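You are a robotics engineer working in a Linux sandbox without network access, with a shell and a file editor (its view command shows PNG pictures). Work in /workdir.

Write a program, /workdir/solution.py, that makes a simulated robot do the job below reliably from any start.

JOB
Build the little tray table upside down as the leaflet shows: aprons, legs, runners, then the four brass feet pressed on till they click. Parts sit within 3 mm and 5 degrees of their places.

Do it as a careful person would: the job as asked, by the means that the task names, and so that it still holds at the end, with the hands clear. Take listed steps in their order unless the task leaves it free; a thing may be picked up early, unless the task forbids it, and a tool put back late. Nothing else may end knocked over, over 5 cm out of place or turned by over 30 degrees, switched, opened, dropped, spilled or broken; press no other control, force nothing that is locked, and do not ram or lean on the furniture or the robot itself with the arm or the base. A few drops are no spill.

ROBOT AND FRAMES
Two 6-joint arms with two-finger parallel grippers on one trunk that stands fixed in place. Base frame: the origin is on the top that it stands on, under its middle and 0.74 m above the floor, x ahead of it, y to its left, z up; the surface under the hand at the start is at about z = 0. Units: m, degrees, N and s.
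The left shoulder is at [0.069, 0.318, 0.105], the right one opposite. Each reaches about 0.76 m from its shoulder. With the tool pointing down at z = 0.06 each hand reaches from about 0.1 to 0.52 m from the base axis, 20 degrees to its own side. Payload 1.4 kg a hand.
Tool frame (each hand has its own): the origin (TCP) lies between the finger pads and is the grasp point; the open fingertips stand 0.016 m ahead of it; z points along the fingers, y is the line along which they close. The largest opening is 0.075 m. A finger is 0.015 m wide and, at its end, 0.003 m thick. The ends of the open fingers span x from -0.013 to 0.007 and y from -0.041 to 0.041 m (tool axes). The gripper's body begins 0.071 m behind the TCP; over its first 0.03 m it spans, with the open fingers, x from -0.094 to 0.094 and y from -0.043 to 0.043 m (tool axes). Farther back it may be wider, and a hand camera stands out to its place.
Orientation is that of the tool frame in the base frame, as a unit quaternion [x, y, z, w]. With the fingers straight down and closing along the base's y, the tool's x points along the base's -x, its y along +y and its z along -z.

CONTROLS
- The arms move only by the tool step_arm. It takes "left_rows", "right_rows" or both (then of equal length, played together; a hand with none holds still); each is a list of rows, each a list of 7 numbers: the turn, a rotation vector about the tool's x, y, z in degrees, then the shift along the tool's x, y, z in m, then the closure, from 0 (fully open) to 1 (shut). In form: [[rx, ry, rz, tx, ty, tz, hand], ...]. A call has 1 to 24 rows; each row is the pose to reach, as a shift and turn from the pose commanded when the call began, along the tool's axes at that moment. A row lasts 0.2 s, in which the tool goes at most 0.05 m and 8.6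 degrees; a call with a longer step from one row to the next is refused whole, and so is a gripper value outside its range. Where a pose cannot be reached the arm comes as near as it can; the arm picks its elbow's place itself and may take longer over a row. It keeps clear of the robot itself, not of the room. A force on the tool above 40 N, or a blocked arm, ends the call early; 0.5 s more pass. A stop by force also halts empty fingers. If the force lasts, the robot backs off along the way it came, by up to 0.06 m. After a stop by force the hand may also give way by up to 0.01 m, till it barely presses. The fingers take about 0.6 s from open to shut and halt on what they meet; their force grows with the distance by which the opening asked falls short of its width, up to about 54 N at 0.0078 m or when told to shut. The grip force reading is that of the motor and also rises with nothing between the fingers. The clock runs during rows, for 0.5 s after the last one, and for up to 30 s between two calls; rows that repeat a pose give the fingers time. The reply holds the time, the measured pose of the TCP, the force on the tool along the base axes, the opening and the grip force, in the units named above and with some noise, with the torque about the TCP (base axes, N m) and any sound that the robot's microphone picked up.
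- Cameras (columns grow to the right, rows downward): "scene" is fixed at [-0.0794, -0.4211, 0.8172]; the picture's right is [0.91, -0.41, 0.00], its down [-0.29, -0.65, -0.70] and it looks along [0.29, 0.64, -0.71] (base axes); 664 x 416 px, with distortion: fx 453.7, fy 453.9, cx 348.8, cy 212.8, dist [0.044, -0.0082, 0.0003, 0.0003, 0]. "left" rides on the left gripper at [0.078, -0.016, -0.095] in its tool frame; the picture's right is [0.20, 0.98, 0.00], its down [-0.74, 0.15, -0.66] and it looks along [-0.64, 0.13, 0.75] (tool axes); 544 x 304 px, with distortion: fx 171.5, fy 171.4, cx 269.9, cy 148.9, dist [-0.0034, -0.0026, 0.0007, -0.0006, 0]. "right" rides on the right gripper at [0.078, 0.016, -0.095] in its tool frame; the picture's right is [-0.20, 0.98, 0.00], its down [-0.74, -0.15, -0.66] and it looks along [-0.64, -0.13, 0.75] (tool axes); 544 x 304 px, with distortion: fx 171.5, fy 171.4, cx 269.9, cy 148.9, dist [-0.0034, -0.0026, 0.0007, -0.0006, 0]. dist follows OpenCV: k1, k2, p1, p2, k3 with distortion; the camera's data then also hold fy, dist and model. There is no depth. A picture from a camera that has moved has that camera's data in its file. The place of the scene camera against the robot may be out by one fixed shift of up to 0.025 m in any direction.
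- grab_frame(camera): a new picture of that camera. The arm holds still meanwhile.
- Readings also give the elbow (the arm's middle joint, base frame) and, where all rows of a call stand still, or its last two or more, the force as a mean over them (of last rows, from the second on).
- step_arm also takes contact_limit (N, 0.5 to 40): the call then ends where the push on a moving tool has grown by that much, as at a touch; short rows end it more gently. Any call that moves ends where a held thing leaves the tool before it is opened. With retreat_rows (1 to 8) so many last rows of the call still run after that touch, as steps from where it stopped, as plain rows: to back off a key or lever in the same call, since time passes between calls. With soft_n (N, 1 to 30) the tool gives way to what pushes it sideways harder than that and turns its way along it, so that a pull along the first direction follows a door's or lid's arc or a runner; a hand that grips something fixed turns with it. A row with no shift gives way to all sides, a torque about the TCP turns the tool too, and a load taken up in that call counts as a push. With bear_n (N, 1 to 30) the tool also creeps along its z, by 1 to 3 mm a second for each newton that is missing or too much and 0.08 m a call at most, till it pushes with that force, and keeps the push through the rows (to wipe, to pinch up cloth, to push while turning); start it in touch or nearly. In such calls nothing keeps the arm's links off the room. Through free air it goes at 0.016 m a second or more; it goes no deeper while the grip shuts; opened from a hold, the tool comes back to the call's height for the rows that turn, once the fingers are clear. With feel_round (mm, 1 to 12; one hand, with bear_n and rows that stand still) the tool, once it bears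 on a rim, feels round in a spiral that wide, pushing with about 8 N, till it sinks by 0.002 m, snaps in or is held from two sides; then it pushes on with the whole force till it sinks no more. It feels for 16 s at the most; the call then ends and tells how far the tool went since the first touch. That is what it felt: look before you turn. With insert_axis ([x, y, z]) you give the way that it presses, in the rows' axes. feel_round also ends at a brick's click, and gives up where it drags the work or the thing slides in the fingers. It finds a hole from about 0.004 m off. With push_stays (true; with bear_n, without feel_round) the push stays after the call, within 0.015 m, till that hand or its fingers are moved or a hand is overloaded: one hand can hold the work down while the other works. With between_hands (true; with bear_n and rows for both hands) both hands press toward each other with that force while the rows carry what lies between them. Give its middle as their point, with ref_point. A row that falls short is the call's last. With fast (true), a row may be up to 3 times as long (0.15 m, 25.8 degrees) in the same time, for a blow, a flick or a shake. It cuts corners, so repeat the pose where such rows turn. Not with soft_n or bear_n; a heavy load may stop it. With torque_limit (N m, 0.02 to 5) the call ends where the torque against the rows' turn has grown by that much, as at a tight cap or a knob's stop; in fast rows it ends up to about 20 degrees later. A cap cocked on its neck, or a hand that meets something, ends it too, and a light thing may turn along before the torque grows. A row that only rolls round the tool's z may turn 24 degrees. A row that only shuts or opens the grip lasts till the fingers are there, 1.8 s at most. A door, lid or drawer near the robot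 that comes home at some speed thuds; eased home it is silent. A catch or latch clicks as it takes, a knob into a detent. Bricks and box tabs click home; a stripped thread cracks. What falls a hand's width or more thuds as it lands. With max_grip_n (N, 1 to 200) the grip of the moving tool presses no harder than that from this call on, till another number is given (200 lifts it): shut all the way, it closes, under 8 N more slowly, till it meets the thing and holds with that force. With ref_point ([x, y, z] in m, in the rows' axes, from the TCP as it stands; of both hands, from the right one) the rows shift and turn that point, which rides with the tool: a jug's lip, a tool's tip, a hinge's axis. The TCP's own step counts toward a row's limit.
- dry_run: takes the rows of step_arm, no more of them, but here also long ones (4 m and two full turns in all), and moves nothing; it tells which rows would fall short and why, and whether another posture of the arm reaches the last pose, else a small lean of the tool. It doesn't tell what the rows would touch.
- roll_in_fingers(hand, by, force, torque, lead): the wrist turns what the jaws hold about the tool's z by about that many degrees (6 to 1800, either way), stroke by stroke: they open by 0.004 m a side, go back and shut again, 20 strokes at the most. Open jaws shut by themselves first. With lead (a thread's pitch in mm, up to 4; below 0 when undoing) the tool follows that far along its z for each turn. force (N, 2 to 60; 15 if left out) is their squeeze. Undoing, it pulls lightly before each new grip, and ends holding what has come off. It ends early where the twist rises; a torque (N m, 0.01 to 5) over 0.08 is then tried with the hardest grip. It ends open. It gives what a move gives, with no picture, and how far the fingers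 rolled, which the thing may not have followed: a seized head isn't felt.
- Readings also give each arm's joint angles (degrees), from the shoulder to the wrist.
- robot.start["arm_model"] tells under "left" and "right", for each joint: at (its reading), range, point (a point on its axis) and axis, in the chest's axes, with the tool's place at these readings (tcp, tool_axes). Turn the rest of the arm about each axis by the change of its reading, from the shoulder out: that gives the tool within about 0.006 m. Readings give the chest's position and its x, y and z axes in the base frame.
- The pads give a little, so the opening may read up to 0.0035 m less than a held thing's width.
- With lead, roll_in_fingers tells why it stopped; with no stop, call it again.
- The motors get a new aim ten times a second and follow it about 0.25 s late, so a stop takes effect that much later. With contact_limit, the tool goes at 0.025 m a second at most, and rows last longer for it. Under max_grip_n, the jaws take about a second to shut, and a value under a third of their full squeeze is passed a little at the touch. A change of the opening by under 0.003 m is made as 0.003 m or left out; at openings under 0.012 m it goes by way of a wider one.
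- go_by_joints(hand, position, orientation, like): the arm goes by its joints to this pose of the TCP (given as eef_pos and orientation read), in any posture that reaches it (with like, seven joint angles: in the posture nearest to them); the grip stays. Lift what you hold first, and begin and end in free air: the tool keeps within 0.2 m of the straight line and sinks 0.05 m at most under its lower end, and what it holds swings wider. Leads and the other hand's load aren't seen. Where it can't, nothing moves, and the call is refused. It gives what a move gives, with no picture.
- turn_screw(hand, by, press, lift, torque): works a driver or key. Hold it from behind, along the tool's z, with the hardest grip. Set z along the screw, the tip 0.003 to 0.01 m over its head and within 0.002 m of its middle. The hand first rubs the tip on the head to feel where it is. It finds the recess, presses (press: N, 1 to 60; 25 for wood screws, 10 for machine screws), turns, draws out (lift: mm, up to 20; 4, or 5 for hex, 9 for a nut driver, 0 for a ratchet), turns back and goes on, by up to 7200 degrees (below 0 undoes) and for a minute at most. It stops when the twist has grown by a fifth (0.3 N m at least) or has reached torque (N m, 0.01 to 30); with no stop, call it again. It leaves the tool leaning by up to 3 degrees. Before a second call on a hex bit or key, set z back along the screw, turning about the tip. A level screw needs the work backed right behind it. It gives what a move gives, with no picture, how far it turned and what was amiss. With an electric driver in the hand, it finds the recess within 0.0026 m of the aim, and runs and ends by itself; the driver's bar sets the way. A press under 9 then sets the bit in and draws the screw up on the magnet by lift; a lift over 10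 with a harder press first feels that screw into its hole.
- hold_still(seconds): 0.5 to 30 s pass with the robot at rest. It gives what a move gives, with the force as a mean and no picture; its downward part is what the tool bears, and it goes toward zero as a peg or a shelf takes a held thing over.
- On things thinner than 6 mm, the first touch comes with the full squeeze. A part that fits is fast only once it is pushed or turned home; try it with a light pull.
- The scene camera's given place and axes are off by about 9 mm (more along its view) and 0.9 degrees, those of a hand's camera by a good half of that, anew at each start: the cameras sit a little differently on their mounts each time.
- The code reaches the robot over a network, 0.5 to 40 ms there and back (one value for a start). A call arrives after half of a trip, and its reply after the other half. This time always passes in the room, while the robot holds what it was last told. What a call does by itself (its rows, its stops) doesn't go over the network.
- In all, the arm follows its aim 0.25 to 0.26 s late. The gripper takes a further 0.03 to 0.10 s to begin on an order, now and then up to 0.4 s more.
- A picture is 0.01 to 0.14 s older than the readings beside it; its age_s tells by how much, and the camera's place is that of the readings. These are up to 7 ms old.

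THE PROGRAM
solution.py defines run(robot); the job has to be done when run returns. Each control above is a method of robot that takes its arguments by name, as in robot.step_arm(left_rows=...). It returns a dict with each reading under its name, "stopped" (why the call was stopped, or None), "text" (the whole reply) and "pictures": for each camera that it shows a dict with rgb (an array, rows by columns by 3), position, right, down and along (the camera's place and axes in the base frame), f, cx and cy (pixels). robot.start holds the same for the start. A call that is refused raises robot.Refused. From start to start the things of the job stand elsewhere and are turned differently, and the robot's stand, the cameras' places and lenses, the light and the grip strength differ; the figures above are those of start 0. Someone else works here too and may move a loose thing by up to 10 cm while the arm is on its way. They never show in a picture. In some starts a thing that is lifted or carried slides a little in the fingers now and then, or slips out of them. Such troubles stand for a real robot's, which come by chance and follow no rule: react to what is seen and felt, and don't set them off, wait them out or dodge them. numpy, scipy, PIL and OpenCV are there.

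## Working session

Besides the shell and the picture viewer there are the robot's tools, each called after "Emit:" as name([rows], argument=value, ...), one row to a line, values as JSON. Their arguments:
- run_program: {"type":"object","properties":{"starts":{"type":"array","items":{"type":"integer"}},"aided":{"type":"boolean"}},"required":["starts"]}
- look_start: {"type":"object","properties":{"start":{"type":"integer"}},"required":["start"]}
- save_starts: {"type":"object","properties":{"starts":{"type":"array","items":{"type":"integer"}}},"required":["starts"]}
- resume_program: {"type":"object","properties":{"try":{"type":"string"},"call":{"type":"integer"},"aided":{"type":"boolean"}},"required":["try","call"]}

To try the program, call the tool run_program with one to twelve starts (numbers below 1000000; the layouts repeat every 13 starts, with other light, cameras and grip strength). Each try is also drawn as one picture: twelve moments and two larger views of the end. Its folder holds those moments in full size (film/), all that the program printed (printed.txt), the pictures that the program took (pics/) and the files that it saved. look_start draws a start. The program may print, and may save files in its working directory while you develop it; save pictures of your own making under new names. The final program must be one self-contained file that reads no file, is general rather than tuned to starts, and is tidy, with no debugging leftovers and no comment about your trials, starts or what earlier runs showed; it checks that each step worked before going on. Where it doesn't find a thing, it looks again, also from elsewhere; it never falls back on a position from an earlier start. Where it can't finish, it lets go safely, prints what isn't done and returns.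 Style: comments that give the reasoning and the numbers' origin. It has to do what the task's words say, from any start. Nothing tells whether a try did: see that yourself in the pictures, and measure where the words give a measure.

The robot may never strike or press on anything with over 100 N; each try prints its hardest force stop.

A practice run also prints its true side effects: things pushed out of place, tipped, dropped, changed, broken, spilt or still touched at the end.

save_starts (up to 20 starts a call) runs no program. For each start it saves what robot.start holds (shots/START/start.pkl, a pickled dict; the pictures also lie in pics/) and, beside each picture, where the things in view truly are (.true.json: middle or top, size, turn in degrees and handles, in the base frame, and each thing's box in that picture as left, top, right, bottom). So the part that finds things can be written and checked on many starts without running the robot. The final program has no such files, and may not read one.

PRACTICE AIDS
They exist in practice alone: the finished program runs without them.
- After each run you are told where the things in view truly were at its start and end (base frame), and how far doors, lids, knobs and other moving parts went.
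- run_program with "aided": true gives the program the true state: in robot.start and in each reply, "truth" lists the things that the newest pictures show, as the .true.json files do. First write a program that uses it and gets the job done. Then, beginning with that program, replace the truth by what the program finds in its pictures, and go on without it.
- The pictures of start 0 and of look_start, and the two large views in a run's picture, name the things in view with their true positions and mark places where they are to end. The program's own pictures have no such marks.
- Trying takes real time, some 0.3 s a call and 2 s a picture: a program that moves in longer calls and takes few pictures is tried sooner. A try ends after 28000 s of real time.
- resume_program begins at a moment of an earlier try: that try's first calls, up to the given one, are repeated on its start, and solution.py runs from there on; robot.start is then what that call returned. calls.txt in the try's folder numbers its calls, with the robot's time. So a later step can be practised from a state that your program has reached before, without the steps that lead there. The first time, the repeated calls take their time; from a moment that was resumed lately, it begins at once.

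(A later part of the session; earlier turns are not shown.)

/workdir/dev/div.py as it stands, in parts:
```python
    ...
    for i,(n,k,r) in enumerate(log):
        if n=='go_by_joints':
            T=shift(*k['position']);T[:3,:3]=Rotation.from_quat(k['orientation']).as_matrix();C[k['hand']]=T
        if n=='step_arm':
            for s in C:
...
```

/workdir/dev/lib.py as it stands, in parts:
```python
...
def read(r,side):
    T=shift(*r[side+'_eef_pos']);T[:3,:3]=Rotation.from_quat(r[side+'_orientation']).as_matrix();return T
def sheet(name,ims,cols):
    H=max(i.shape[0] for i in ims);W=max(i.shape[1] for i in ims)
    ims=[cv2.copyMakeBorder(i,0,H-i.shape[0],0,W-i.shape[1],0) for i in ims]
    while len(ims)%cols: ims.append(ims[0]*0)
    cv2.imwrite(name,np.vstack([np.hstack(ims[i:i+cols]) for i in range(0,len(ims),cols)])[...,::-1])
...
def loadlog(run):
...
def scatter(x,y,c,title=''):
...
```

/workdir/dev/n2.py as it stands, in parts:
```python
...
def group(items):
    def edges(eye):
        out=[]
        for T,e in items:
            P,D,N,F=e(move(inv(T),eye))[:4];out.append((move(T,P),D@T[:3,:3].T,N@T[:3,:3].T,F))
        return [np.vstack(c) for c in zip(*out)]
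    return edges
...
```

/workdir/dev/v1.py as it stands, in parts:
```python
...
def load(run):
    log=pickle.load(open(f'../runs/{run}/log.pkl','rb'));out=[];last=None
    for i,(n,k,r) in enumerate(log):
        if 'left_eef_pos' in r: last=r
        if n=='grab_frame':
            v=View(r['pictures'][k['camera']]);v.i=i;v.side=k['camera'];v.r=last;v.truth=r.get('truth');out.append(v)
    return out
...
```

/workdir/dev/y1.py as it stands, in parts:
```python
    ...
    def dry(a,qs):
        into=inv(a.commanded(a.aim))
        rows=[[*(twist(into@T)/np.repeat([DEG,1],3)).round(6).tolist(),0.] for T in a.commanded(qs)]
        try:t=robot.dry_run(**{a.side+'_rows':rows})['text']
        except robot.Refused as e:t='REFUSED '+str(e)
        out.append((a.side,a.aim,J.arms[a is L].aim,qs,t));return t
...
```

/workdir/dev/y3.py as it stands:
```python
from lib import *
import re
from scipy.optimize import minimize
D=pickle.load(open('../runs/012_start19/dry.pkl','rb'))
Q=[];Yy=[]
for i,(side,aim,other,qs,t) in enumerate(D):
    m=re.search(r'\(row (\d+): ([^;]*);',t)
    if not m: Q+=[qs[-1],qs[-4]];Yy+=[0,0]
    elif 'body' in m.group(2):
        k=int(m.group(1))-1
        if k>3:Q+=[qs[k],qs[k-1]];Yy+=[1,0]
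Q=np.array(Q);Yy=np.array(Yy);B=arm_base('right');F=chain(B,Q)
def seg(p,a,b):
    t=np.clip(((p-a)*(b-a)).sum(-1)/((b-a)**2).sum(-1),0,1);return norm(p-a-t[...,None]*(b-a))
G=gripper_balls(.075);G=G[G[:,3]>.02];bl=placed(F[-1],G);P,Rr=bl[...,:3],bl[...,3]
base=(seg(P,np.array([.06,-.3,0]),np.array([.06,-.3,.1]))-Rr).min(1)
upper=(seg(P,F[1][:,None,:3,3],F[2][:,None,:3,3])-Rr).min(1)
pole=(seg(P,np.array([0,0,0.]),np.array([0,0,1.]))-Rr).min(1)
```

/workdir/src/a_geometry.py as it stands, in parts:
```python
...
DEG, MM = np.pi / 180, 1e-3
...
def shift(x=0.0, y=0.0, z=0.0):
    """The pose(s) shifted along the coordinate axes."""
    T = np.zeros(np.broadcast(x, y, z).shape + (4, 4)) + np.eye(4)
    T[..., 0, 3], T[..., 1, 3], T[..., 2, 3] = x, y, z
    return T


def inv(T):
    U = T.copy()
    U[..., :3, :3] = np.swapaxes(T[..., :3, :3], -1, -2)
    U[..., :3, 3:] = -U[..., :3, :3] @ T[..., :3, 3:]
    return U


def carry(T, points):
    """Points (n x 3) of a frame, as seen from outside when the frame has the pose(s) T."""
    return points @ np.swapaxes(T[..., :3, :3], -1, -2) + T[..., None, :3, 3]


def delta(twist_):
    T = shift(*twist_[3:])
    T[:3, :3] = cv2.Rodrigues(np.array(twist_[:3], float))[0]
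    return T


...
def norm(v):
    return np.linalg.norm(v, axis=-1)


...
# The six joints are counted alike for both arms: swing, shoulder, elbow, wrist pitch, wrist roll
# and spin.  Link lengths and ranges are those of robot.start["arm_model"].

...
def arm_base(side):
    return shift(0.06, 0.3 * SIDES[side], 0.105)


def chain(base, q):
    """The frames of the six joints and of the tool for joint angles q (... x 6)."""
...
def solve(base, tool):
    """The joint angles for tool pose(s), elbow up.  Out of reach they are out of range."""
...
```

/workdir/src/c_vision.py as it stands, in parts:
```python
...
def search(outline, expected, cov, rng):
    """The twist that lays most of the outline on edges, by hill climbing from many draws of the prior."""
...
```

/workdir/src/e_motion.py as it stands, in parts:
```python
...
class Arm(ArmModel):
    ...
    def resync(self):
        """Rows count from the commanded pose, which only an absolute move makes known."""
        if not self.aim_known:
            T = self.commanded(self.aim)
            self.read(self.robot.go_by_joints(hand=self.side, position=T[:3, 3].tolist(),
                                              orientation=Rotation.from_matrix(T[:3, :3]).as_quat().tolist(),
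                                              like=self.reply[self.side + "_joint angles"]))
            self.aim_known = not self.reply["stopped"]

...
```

View /workdir/pics/a.png

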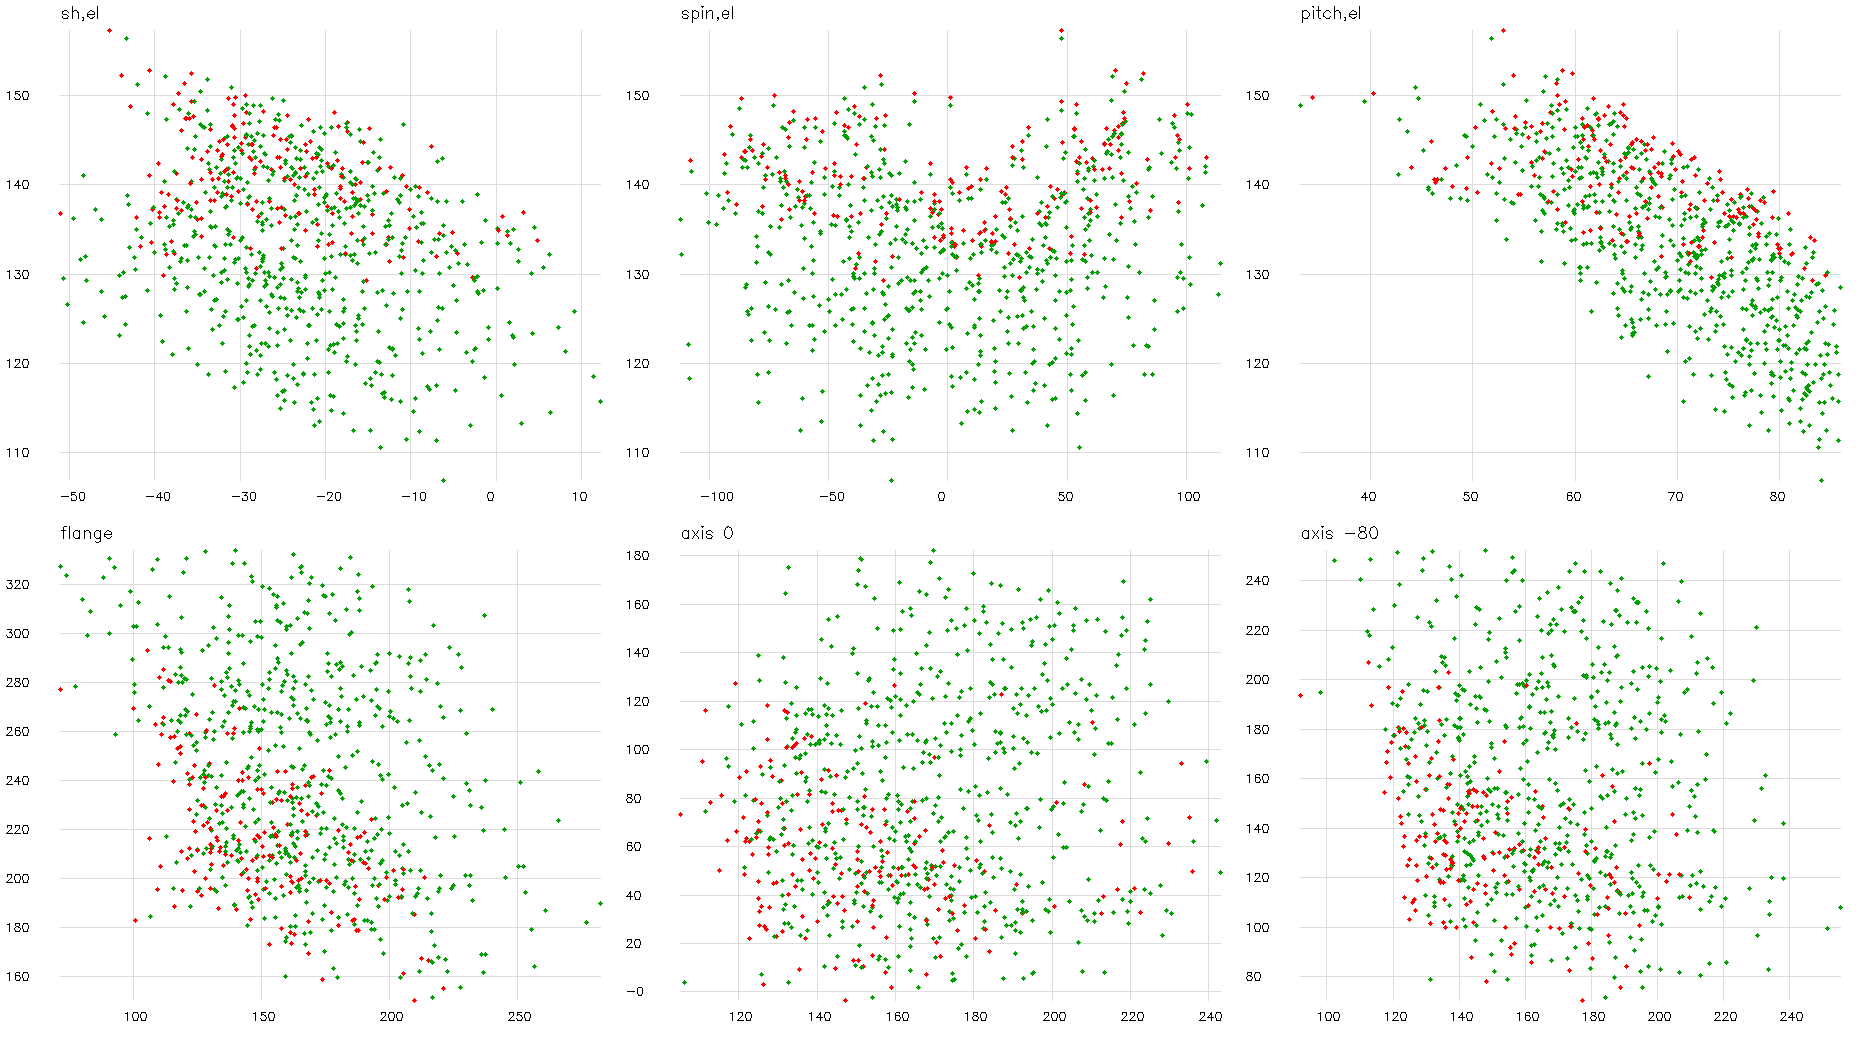

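```bash
cd /workdir/dev && cat > y4.py <<'EOF'
exec(open('y3.py').read())
n=norm(F[-1][:,:2,3]-[.06,-.3])<.21
T=(inv(F[1])@F[-1])[n];y=Yy[n]*2-1;Qn=Q[n]
def gaps(x,K,M):
    b=x[:4*K].reshape(K,4);w=x[4*K:].reshape(M,3)
    p=carry(T,b[:,:3]);c=np.c_[w[:,0],0*w[:,0],w[:,1]];r=w[:,2]-w[0,2]
    return (norm(p[:,:,None]-c)-r-b[:,3,None]).reshape(len(p),-1)
def loss(x,K,M,s):
    g=gaps(x,K,M);m=g.min(1);g=m-s*np.log(np.exp(-(g-m[:,None])/s).sum(1));return np.logaddexp(0,y*g/s).mean()+3*((x-x0)**2).sum()
rng=np.random.default_rng(0)
for K,M in ((2,1),(3,1),(4,1),(3,2),(5,2)):
    best=None
    for t in range(4):
        b=np.array([(-.03,0,-.06,.11),(.09,0,-.09,.07),(0,.04,-.03,.08),(0,-.04,-.03,.08),(-.04,0,-.14,.09)][:K])+rng.normal(0,.012,(K,4))
        x0=x=np.r_[b.ravel(),[0,0,0,0,.08,0][:3*M]]
        for s in (.004,.002,.001):x=minimize(lambda v:loss(v*1e-2,K,M,s),x*100,method='L-BFGS-B',options=dict(maxiter=120)).x*1e-2
        l=loss(x,K,M,.001)
        if best is None or l<best[0]:best=(l,x)
    l,x=best;g=gaps(x,K,M).min(1);print(K,M,round(l,3),'err',((g<0)!=(y>0)).mean().round(3),'gap of refused',np.sort(g[y>0])[-4:].round(4),'gap ok',np.sort(g[y<0])[:4].round(4));print((x[:4*K].reshape(K,4)*1e3).round(),(x[4*K:]*1e3).round(),flush=True)
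EOF
time python y4.py
```

```text
2 1 0.712 err 0.204 gap of refused [0.0055 0.0059 0.0061 0.0071] gap ok [-0.0051 -0.0033 -0.003  -0.0026]
[[ -43.    0. -223.  162.]
 [  13.   10. -236.  111.]] [ 57. 185.   0.]
3 1 0.742 err 0.204 gap of refused [0.0055 0.0059 0.0061 0.007 ] gap ok [-0.0051 -0.0033 -0.0031 -0.0025]
[[ -43.    0. -223.  166.]
 [  13.   10. -236.  115.]
 [ -15.   58.  -14.   89.]] [ 54. 187.   0.]
4 1 0.765 err 0.208 gap of refused [0.0056 0.006  0.0062 0.0071] gap ok [-0.0052 -0.0034 -0.0029 -0.0026]
[[ -37.  -12.  -76.  111.]
 [  15.   10. -236.  111.]
 [ -43.    0. -223.  163.]
 [   1.  -34.  -29.   80.]] [ 56. 185.   0.]
3 2 0.598 err 0.181 gap of refused [0.0053 0.0056 0.0058 0.0068] gap ok [-0.0042 -0.0026 -0.0025 -0.0023]
[[ -44.   -0. -227.  129.]
 [   9.    9. -238.   80.]
 [  -2.   25.  -25.   66.]] [  4.  -1. -29.  39. 201.  29.]
5 2 0.583 err 0.203 gap of refused [0.0046 0.0048 0.0051 0.0057] gap ok [-0.0038 -0.0025 -0.0021 -0.002 ]
[[ -16.   10. -128.   86.]
 [   9.    9. -241.   67.]
 [  19.   13.   -6.   48.]
 [ -13.   -5.  -70.  103.]
 [ -44.    0. -226.  116.]] [-13.  25. -40.  31. 207.  40.]
real	0m43.434s
user	0m43.378s
sys	0m0.048s
```

```bash
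cd /workdir/dev && cat > y4.py <<'EOF'
from lib import *
import re
from scipy.optimize import least_squares
D=pickle.load(open('../runs/012_start19/dry.pkl','rb'));B=arm_base('right')
A=[];OK=[]
for i,(side,aim,other,qs,t) in enumerate(D[:420]):
    m=re.search(r'\(row (\d+): ([^;]*);',t)
    if not m: OK.append(qs[-1])
    elif 'body' in m.group(2):
        k=int(m.group(1))-1
        if k>3 and norm(chain(B,qs[k])[-1][:2,3])>.13:A.append(qs[k-1:k+1])
A=np.array(A);OK=np.array(OK);Q=np.vstack([A[:,0],A[:,1],OK]);F=chain(B,Q);N=len(A)
REL={'upper':inv(F[1])@F[-1],'swing':inv(F[0])@F[-1],'base':inv(B)@F[-1]}
def gaps(x,K,mode):
    b=x[:4*K].reshape(K,4);w=x[4*K:];p=carry(REL[mode],b[:,:3])
    a,c=np.array([w[0],0,w[1]]),np.array([w[2],0,w[3]]);t=np.clip((p-a)@(c-a)/((c-a)@(c-a)),0,1)
    return norm(p-a-t[...,None]*(c-a))-b[:,3]
def res(x,K,mode):
    g=gaps(x,K,mode).min(1);a,b,o=g[:N],g[N:2*N],g[2*N:]
    return np.r_[(a+b)/2/np.maximum(a-b,.001),np.minimum(o,0)/.005,(x-x0)*10]
rng=np.random.default_rng(0)
for mode in REL:
  for K in (2,3,5):
    best=None
    for t in range(14):
        b=np.array([(-.03,0,-.06,.11),(.09,0,-.09,.07),(0,0,0,.08),(0,-.04,-.03,.08),(0,.04,-.03,.08)][:K])+rng.normal(0,.015,(K,4))
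        x0=np.r_[b.ravel(),0,-.03,0,.05+.1*rng.random()]
        r=least_squares(res,x0,args=(K,mode),loss='soft_l1',x_scale=.01,max_nfev=60)
        if best is None or r.cost<best.cost:best=r
    x=best.x;g=gaps(x,K,mode).min(1);print(mode,K,round(best.cost,1),'rms rows',best.fun[:N].std().round(2),'refused',np.sort(g[N:2*N])[-4:].round(4),'ok',np.sort(np.r_[g[:N],g[2*N:]])[:4].round(4));print((x[:4*K].reshape(K,4)*1e3).round().tolist(),(x[4*K:]*1e3).round(),flush=True)
EOF
time python y4.py
```

```text
upper 2 161.4 rms rows 1.84 refused [0.0282 0.03   0.0309 0.0312] ok [-0.0172 -0.0163 -0.0145 -0.0131]
[[-30.0, 0.0, -98.0, 66.0], [45.0, 13.0, -135.0, 36.0]] [65.  7. 68. 61.]
upper 3 39.4 rms rows 0.71 refused [0.0021 0.0023 0.0024 0.0025] ok [-0.002  -0.0018 -0.0017 -0.0015]
[[-45.0, 0.0, -240.0, 278.0], [102.0, 18.0, -80.0, 78.0], [-57.0, 4.0, -0.0, 78.0]] [-21. 277. -96. 200.]
upper 5 132.9 rms rows 1.71 refused [0.03   0.0333 0.0374 0.0471] ok [-0.0207 -0.0133 -0.0113 -0.0113]
[[-40.0, 7.0, -91.0, 107.0], [86.0, 20.0, -92.0, 55.0], [-16.0, -34.0, 11.0, 56.0], [-4.0, -62.0, -51.0, 51.0], [3.0, 48.0, -39.0, 56.0]] [  4. -22. -26. 138.]
swing 2 166.5 rms rows 1.81 refused [0.0259 0.0273 0.0277 0.0345] ok [-0.0259 -0.0225 -0.02   -0.0187]
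[[-26.0, 0.0, -56.0, 85.0], [70.0, 16.0, -86.0, 44.0]] [ 56. -18.  32.  27.]
swing 3 166.5 rms rows 1.78 refused [0.0225 0.0227 0.0239 0.0282] ok [-0.0333 -0.0218 -0.0215 -0.0199]
[[-29.0, -2.0, -67.0, 105.0], [83.0, 18.0, -81.0, 52.0], [-20.0, 1.0, -34.0, 94.0]] [ 42. -35.  14.  12.]
swing 5 131.1 rms rows 1.64 refused [0.0247 0.0263 0.0276 0.0351] ok [-0.0145 -0.0132 -0.0106 -0.0101]
[[-5.0, -66.0, -61.0, 60.0], [85.0, 17.0, -84.0, 63.0], [64.0, 19.0, -46.0, 54.0], [-7.0, -35.0, -20.0, 68.0], [-4.0, 38.0, -43.0, 76.0]] [  23.  -19. -112.   86.]
base 2 153.6 rms rows 1.66 refused [0.0191 0.0198 0.0209 0.0224] ok [-0.0306 -0.0297 -0.021  -0.0182]
[[-26.0, 1.0, -57.0, 156.0], [85.0, 14.0, -67.0, 93.0]] [-45. -57. -20. -38.]
base 3 143.3 rms rows 1.61 refused [0.0195 0.0197 0.0208 0.0223] ok [-0.0304 -0.0215 -0.02   -0.0194]
[[-27.0, 0.0, -57.0, 159.0], [110.0, 12.0, -76.0, 79.0], [62.0, 18.0, -30.0, 89.0]] [ -21.  -42. -107.  -58.]
base 5 135.5 rms rows 1.61 refused [0.0218 0.0227 0.0229 0.0289] ok [-0.0205 -0.0126 -0.0115 -0.0106]
[[-45.0, -23.0, -58.0, 124.0], [89.0, 16.0, -70.0, 83.0], [-22.0, -30.0, 18.0, 96.0], [4.0, -64.0, -46.0, 84.0], [-8.0, 24.0, -52.0, 123.0]] [-12. -52. -14. -27.]
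real	0m22.935s
user	0m22.733s
sys	0m0.048s
```

```bash
cd /workdir/dev && sed -i '/^rng=/,$d' y4.py; cat > y5.py <<'EOF'
exec(open('y4.py').read())
def seg(p,a,c):
    t=np.clip((p-a)@(c-a)/((c-a)@(c-a)),0,1);return norm(p-a-t[...,None]*(c-a))
S=REL['swing'];U=REL['upper']
cam=seg(carry(U,np.array([[.09,.016,-.09]]))[:,0],np.zeros(3),np.array([0,0,.26]))
m=slice(N,2*N);far=cam[m]>.085
ims=[]
for p in ((0,0,0),(-.03,0,-.05),(-.044,0,-.1)):
    for nm in ('swing','upper','base'):
        w=carry(REL[nm],np.array([p]))[:,0][m]*1e3
        ims.append(scatter(w[:,0],w[:,2 if nm!='base' else 1],np.where(far,np.where(np.abs(Q[m,5])>45*DEG,1,3),2),nm+str(p)))
sheet('../pics/a.png',ims,3)
EOF
python y5.py
```

```text
(no output)
```

View /workdir/pics/a.png

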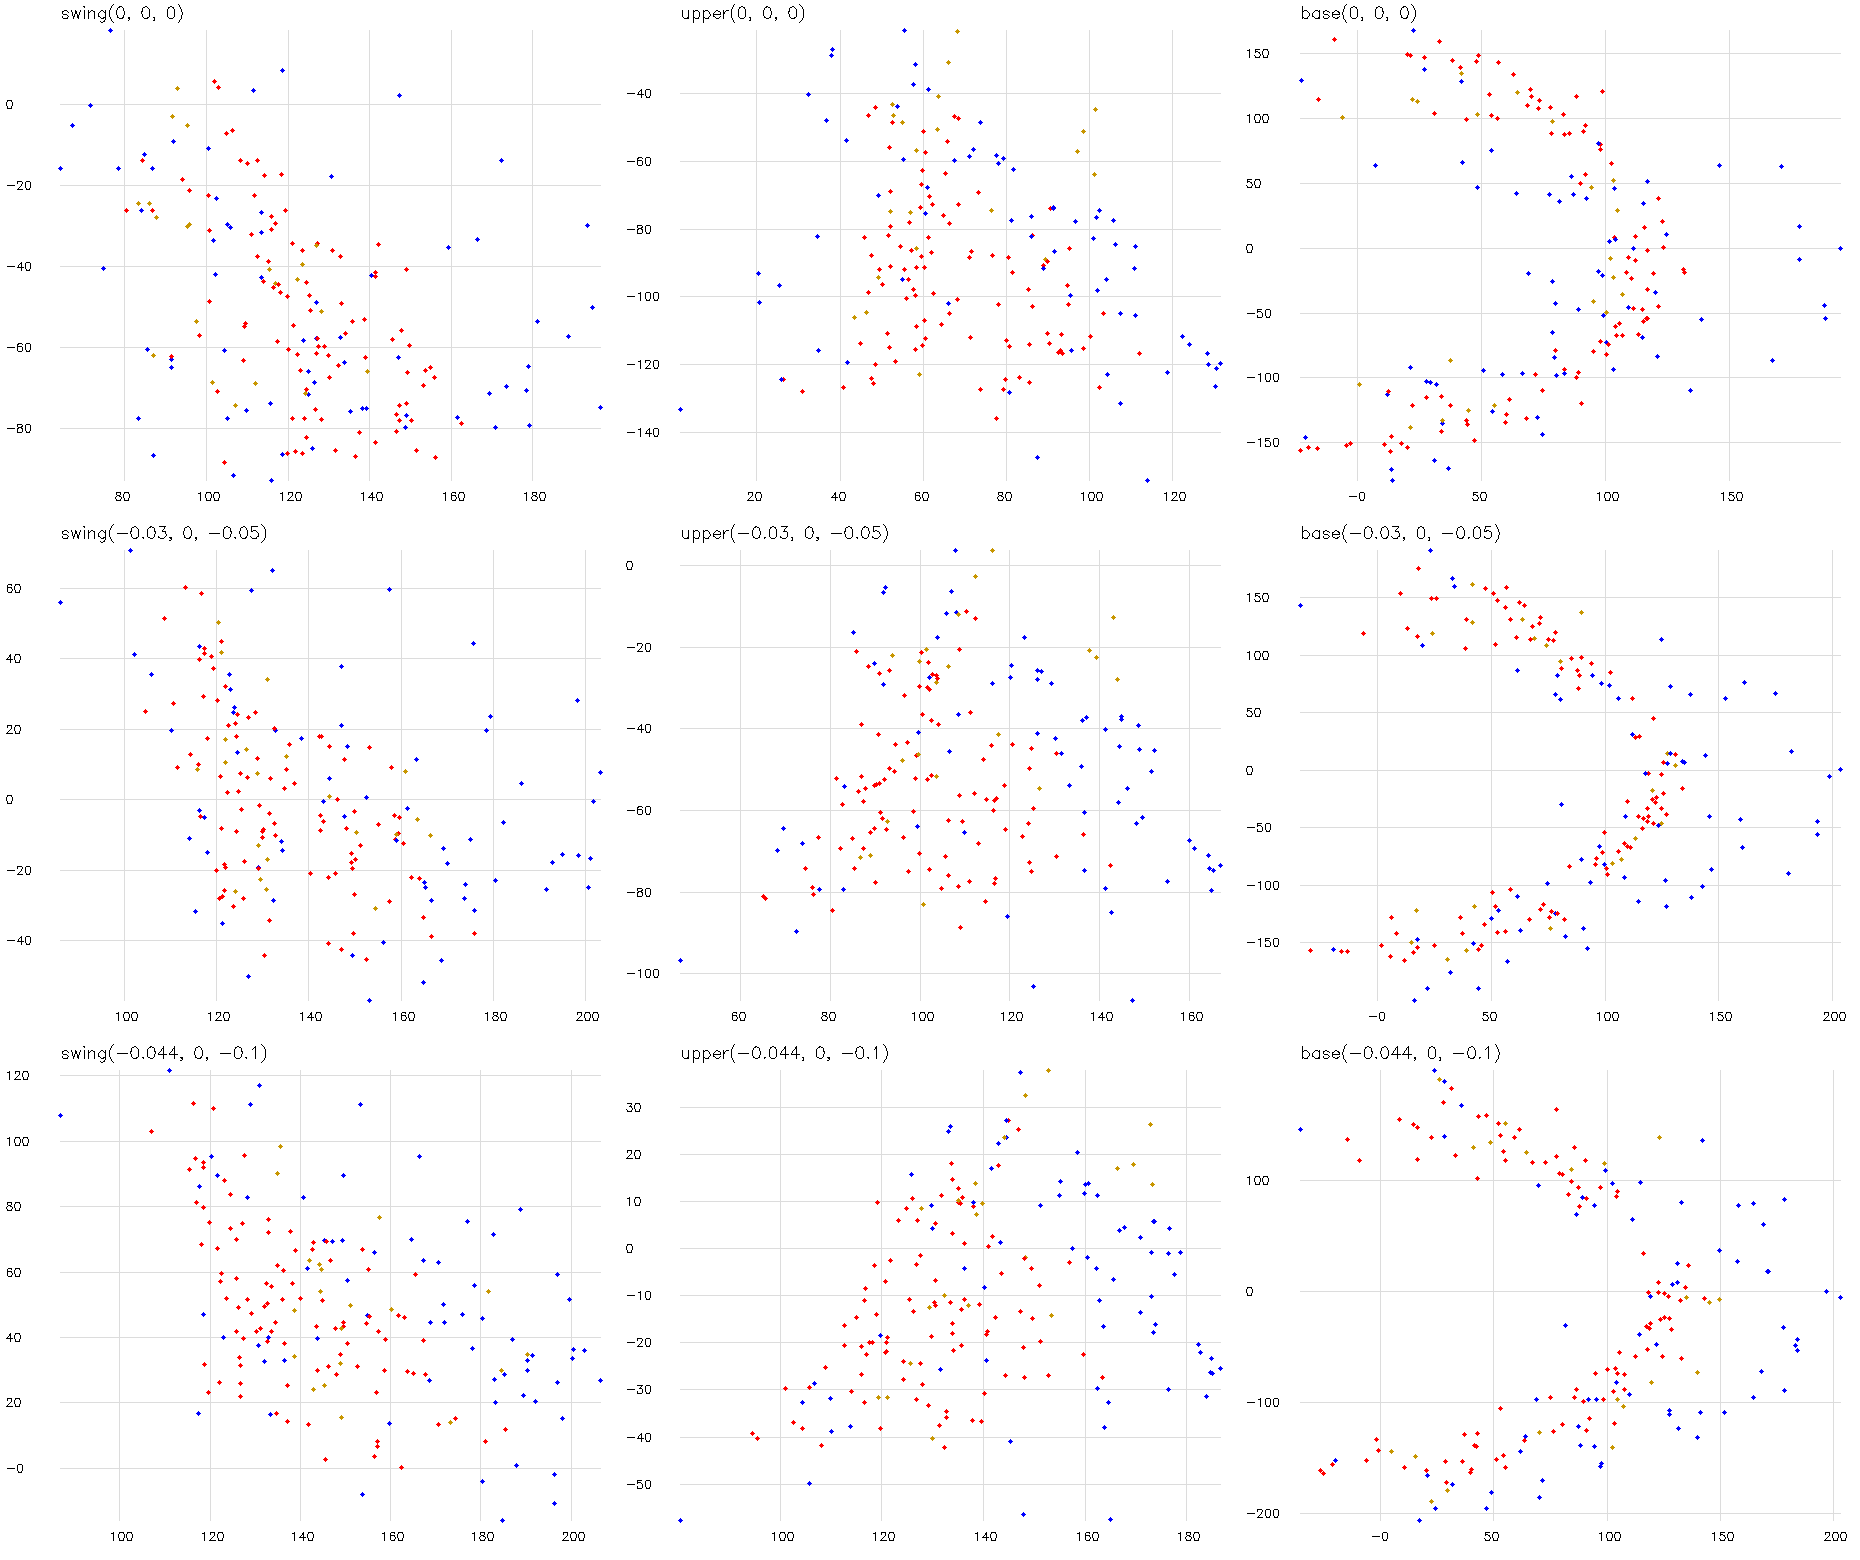

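```bash
cd /workdir/dev && cat > y5.py <<'EOF'
exec(open('y4.py').read())
T=inv(shift(.06,-.3))@F[-1]
def gaps(x,K):
    b=x[:4*K].reshape(K,4);w=x[4*K:];p=carry(T,b[:,:3])
    col=norm(p-np.stack([0*p[...,0]+w[0],0*p[...,0],np.minimum(p[...,2],w[1])],-1))
    pl=norm(p-np.stack([0*p[...,0]+w[2],np.clip(p[...,1],-w[3],w[3]),np.minimum(p[...,2],w[4])],-1))-w[5]
    return np.c_[col-b[:,3],pl-b[:,3]]
def res(x,K):
    g=gaps(x,K).min(1);a,b,o=g[:N],g[N:2*N],g[2*N:]
    return np.r_[(a+b)/2/np.maximum(a-b,.002),np.minimum(o,0)/.005,(x-x0)*20]
rng=np.random.default_rng(0)
for K in (2,3,4,6):
    best=None
    for t in range(24):
        b=np.array([(-.03,0,-.06,.11),(.09,0,-.09,.07),(0,0,0,.08),(-.04,0,-.12,.1),(0,-.04,-.03,.08),(0,.04,-.03,.08)][:K])+rng.normal(0,.015,(K,4))
        x0=np.r_[b.ravel(),np.array([0,.1,0,.06,.02,0.])+rng.normal(0,.02,6)]
        r=least_squares(res,x0,args=(K,),loss='soft_l1',x_scale=.01,max_nfev=60)
        if best is None or r.cost<best.cost:best=r
    x=best.x;G=gaps(x,K);g=G.min(1);print(K,round(best.cost,1),'rms rows',best.fun[:N].std().round(2),'refused',np.sort(g[N:2*N])[-6:].round(4),'ok',np.sort(np.r_[g[:N],g[2*N:]])[:6].round(4));print((x[:4*K].reshape(K,4)*1e3).round().tolist(),(x[4*K:]*1e3).round(),np.bincount(G[N:2*N].argmin(1)),flush=True)
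EOF
time python y5.py
```

```text
2 86.2 rms rows 1.18 refused [0.0074 0.0082 0.0085 0.0092 0.0095 0.0143] ok [-0.0249 -0.0207 -0.0161 -0.0146 -0.0136 -0.0133]
[[-23.0, 0.0, -47.0, 126.0], [92.0, 20.0, -85.0, 72.0]] [  2.  95.  10.  82.  61. -44.] [75 36 71  1]
3 69.7 rms rows 1.02 refused [0.0078 0.008  0.0093 0.0117 0.0118 0.0155] ok [-0.0213 -0.0102 -0.0087 -0.0086 -0.0074 -0.0074]
[[-9.0, 16.0, -44.0, 113.0], [94.0, 20.0, -81.0, 73.0], [-14.0, -27.0, -34.0, 103.0]] [ -0.  89.  11.  87.  64. -51.] [50 37 40 28  1 27]
4 74.9 rms rows 1.1 refused [0.0086 0.0098 0.0104 0.0109 0.0123 0.017 ] ok [-0.0211 -0.0169 -0.0159 -0.0127 -0.0089 -0.0086]
[[-13.0, 17.0, -47.0, 108.0], [93.0, 19.0, -94.0, 70.0], [-10.0, -23.0, -18.0, 93.0], [-32.0, -12.0, -91.0, 123.0]] [  2. 105.   1.  65.  44. -19.] [41 37 17 18 29  1 39  1]
6 57.7 rms rows 0.92 refused [0.0071 0.0075 0.008  0.0084 0.0106 0.0145] ok [-0.0191 -0.0081 -0.007  -0.0066 -0.0064 -0.0057]
[[-9.0, 24.0, -45.0, 102.0], [91.0, 19.0, -81.0, 71.0], [-0.0, -39.0, -17.0, 78.0], [-47.0, -13.0, -120.0, 99.0], [-8.0, -42.0, -52.0, 87.0], [8.0, 31.0, -34.0, 77.0]] [  2.  97.  10.  80.  64. -41.] [44 41 14  0 26  0 25  3 18  0 12]
real	0m24.459s
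user	0m24.380s
sys	0m0.056s
```

```bash
cd /workdir/dev && cat > y6.py <<'EOF'
from lib import *
import re
D=pickle.load(open('../runs/012_start19/dry.pkl','rb'));B=arm_base('right')
pts=np.array([(-.023,0,-.047),(.092,.02,-.085)]);R=[];O=[]
for i,(side,aim,other,qs,t) in enumerate(D):
    m=re.search(r'\(row (\d+): ([^;]*);',t);k=int(m.group(1))-1 if m else -1
    T=chain(B,qs[k])[-1];p=carry(T,pts)
    if m and 'other' in m.group(2):print(i,(other/DEG).round(),(qs[k]/DEG).round(),(T[:3,3]*1e3).round())
    if norm(T[:2,3])<.2 and norm(T[:2,3]-[.06,-.3])>.2:
        if m and 'body' in m.group(2):R.append(np.r_[norm(p[:,:2]),p[:,2],T[:3,3],k]);
        elif not m:O.append(np.r_[norm(p[:,:2]),p[:,2]])
print((np.array(R)*1e3).round().astype(int));O=np.array(O)*1e3;print(O[O[:,0].argsort()[:8]].round(),O[O[:,1].argsort()[:12]].round())
EOF
python y6.py
```

```text
518 [ 70. -28. 105.  68.   0.   0.] [84. 38. 65. 62. 15. 43.] [ 91. 168.  79.]
536 [ 70. -28. 105.  68.   0.   0.] [ 83.  30.  62.  64. -17. -34.] [144. 157. 149.]
563 [ 70. -28. 105.  68.   0.   0.] [ 83.  40.  54.  85. -19. -88.] [123. 137. 101.]
[[   71   189    81    94    80   -25    30  2000]
 [   69   173   169   176    74   -21   117  2000]
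 [   76   184    80   134    98   -40    37  2000]
 [   98    94    94   134    38   -81    48  2000]
 [   47    78   140   161    25   -23    90  2000]
 [   98    26    90   108    77   -34    40  2000]
 [   87   127    89   138    81   -42    44  2000]
 [   95   213    81    94    49   -93    30  2000]
 [   62   176   132   125    47   -47    80  2000]
 [   71   188   185   181    27   -71   133  2000]
 [   60   165    64    96    40   -66    16  2000]
 [   54   155   132   201    28   -84    94  2000]
 [   80   134    94    71    76   -27    42  2000]
 [   23   132   158   214    47   -27   116  2000]
 [   53   162   143   175    28   -61    95  2000]
 [  118   188    54   108   123   -57    11  2000]
 [  106    63    93   174    68    21    59 20000]
 [  198    93   104    89   105   168    52 20000]
 [   94   108    93    86    92     2    41 20000]
 [   94    89    98   115    62    61    47 20000]
 [  107    17   202   193   103     4   149 19000]
 [  186   205    58   108   145   122    14 17000]
 [   95   190   134   172   104    44    87 20000]
 [   96    75    70   121    70    21    26 20000]
 [  132    23   125   120   116    52    73 20000]
 [  169   205   110   163    67   153    66 20000]
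 [   78   163   180   255   112     3   144 19000]
 [  202   150    98   127    95   162    49 20000]
 [  127    38    87    69   101    79    35 18000]
 [   89   135    92   161   102     8    53 20000]
 [  189   213    74    91    93   160    23 19000]
 [  199    79    61    76   110   149    10 18000]
 [   99    21    81   136    69     2    38 20000]
 [  118   189    83   161   148     5    48 17000]
 [   97    96    68   103    84    30    20 19000]]
[[ 59. 156. 190. 183.]
 [ 87.  69. 163. 143.]
 [ 95. 172. 150. 233.]
 [102. 177. 172. 156.]
 [105. 111. 116. 186.]
 [105.  86. 138. 148.]
 [109.  62.  75.  98.]
 [111. 209. 100. 118.]] [[133.  20. 180. 194.]
 [154.  31. 175. 182.]
 [127.  34. 122. 192.]
 [158.  39. 210. 198.]
 [118.  40.  81. 132.]
 [142.  42. 116. 184.]
 [136.  44. 106. 103.]
 [170.  52. 141. 122.]
 [121.  53.  77.  88.]
 [148.  54. 124. 203.]
 [169.  56.  91. 136.]
 [140.  56.  77. 110.]]
```

```bash
cd /workdir/dev && cat > t.py <<'EOF'
from lib import *
log=loadlog('011_start18');C={}
for i,(n,k,r) in enumerate(log[:181]):
    if n=='go_by_joints':
        T=shift(*k['position']);T[:3,:3]=Rotation.from_quat(k['orientation']).as_matrix();C[k['hand']]=T
    if n=='step_arm':
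        for s in C:
            if s+'_rows' in k:
                R=[C[s]@delta(np.array(x[:6])*np.repeat([DEG,1],3)) for x in k[s+'_rows']];C[s]=R[-1]
                if i in (179,88):print((solve(arm_base(s),np.array(R))/DEG).round(1));print(r[s+'_joint angles'],(solve(arm_base(s),read(r,s))/DEG).round(1))
print(log[0][2]['arm_model']['left'])
EOF
python t.py
```

```text
[[ 19.   16.7  94.8  63.4  11.1  66. ]
 [ 23.1  14.9  95.1  64.3  12.4  55.5]
 [ 27.3  13.1  95.5  65.2  13.8  44.9]
 [ 31.4  11.2  95.9  66.1  15.1  34.4]
 [ 35.6   9.4  96.3  67.   16.5  23.9]
 [ 39.8   7.6  96.7  67.9  17.8  13.3]
 [ 43.9   5.8  97.1  68.8  19.2   2.8]
 [ 48.1   3.9  97.5  69.7  20.6  -7.8]
 [ 50.1   3.   97.6  70.2  21.2 -13. ]
 [ 50.4   6.8  92.9  71.   20.2  -9.6]
 [ 50.9  14.4  83.5  72.6  18.2  -2.9]
 [ 51.3  22.   74.1  74.1  16.2   3.9]
 [ 51.8  29.6  64.7  75.7  14.1  10.6]
 [ 52.3  37.2  55.3  77.3  12.1  17.3]
 [ 52.8  44.8  45.9  78.9  10.1  24.1]
 [ 53.2  52.4  36.5  80.5   8.   30.8]
 [ 53.5  56.2  31.8  81.3   7.   34.2]]
[53.4, 54.5, 0.0, 34.8, 79.6, 83.0, -34.1] [53.4 54.5 35.  79.5  7.  34. ]
[[  -8.4   11.5   86.9   78.6   -3.3   49.7]
 [  -8.9    5.4   86.2   78.8   -1.8   51.2]
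 [  -9.4   -0.6   85.4   79.    -0.4   52.6]
 [ -10.    -6.6   84.7   79.2    1.1   54.1]
 [ -10.5  -12.7   84.    79.4    2.6   55.6]
 [ -11.   -18.7   83.2   79.6    4.1   57.1]
 [ -11.6  -24.7   82.5   79.8    5.5   58.6]
 [ -12.1  -30.8   81.8   80.     7.    60. ]
 [ -12.6  -36.8   81.    80.2    8.5   61.5]
 [ -13.2  -42.8   80.3   80.4    9.9   63. ]
 [ 166.6  -25.3   83.   187.8  -10.7 -116.2]
 [ 167.2  -26.6   82.8  187.8  -10.4 -120. ]
 [ -11.6  -42.1   80.4   80.5   10.    52.6]
 [ -10.5  -39.7   80.8   80.5    9.5   45.1]
 [  -9.3  -37.2   81.1   80.6    9.    37.6]
 [  -8.1  -34.7   81.4   80.6    8.5   30.2]
 [  -6.9  -32.2   81.8   80.6    8.1   22.7]
 [  -5.7  -29.7   82.1   80.6    7.6   15.3]
 [  -4.5  -27.3   82.4   80.7    7.1    7.8]
 [  -3.4  -24.8   82.7   80.7    6.6    0.3]]
[23.0, -43.1, 0.0, 80.0, 81.5, 108.5, 67.8] [-21.4 -43.2  80.1  81.2  17.1  67.1]
{'at': [-62.05, 21.35, 0.0, 83.2, 75.59, 89.92, -61.98], 'range': [[-148.0, 173.0], [-88.0, 118.0], [0.0, 0.0], [2.0, 175.0], [-88.0, 88.0], [2.0, 178.0], [-118.0, 118.0]], 'point': [[0.06, 0.3, -0.0409], [0.0694, 0.3177, 0.0], [0.0694, 0.3177, 0.0], [0.1144, 0.4025, 0.2459], [0.2327, 0.6253, 0.2425], [0.2511, 0.6601, 0.1684], [0.2325, 0.6251, 0.1332]], 'axis': [[0.0, 0.0, -1.0], [-0.8834, 0.4687, 0.0], [0.0, 0.0, 0.0], [-0.8834, 0.4687, 0.0], [-0.8834, 0.4687, 0.0], [0.4687, 0.8834, -0.0024], [-0.0001, 0.0028, 1.0]], 'slides': [False, False, False, False, False, False, False], 'tcp': [0.1886, 0.6247, 0.0022], 'tool_axes': [[-1.0, -0.0013, -0.0001], [-0.0013, 1.0, -0.0028], [0.0001, -0.0028, -1.0]]}
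```

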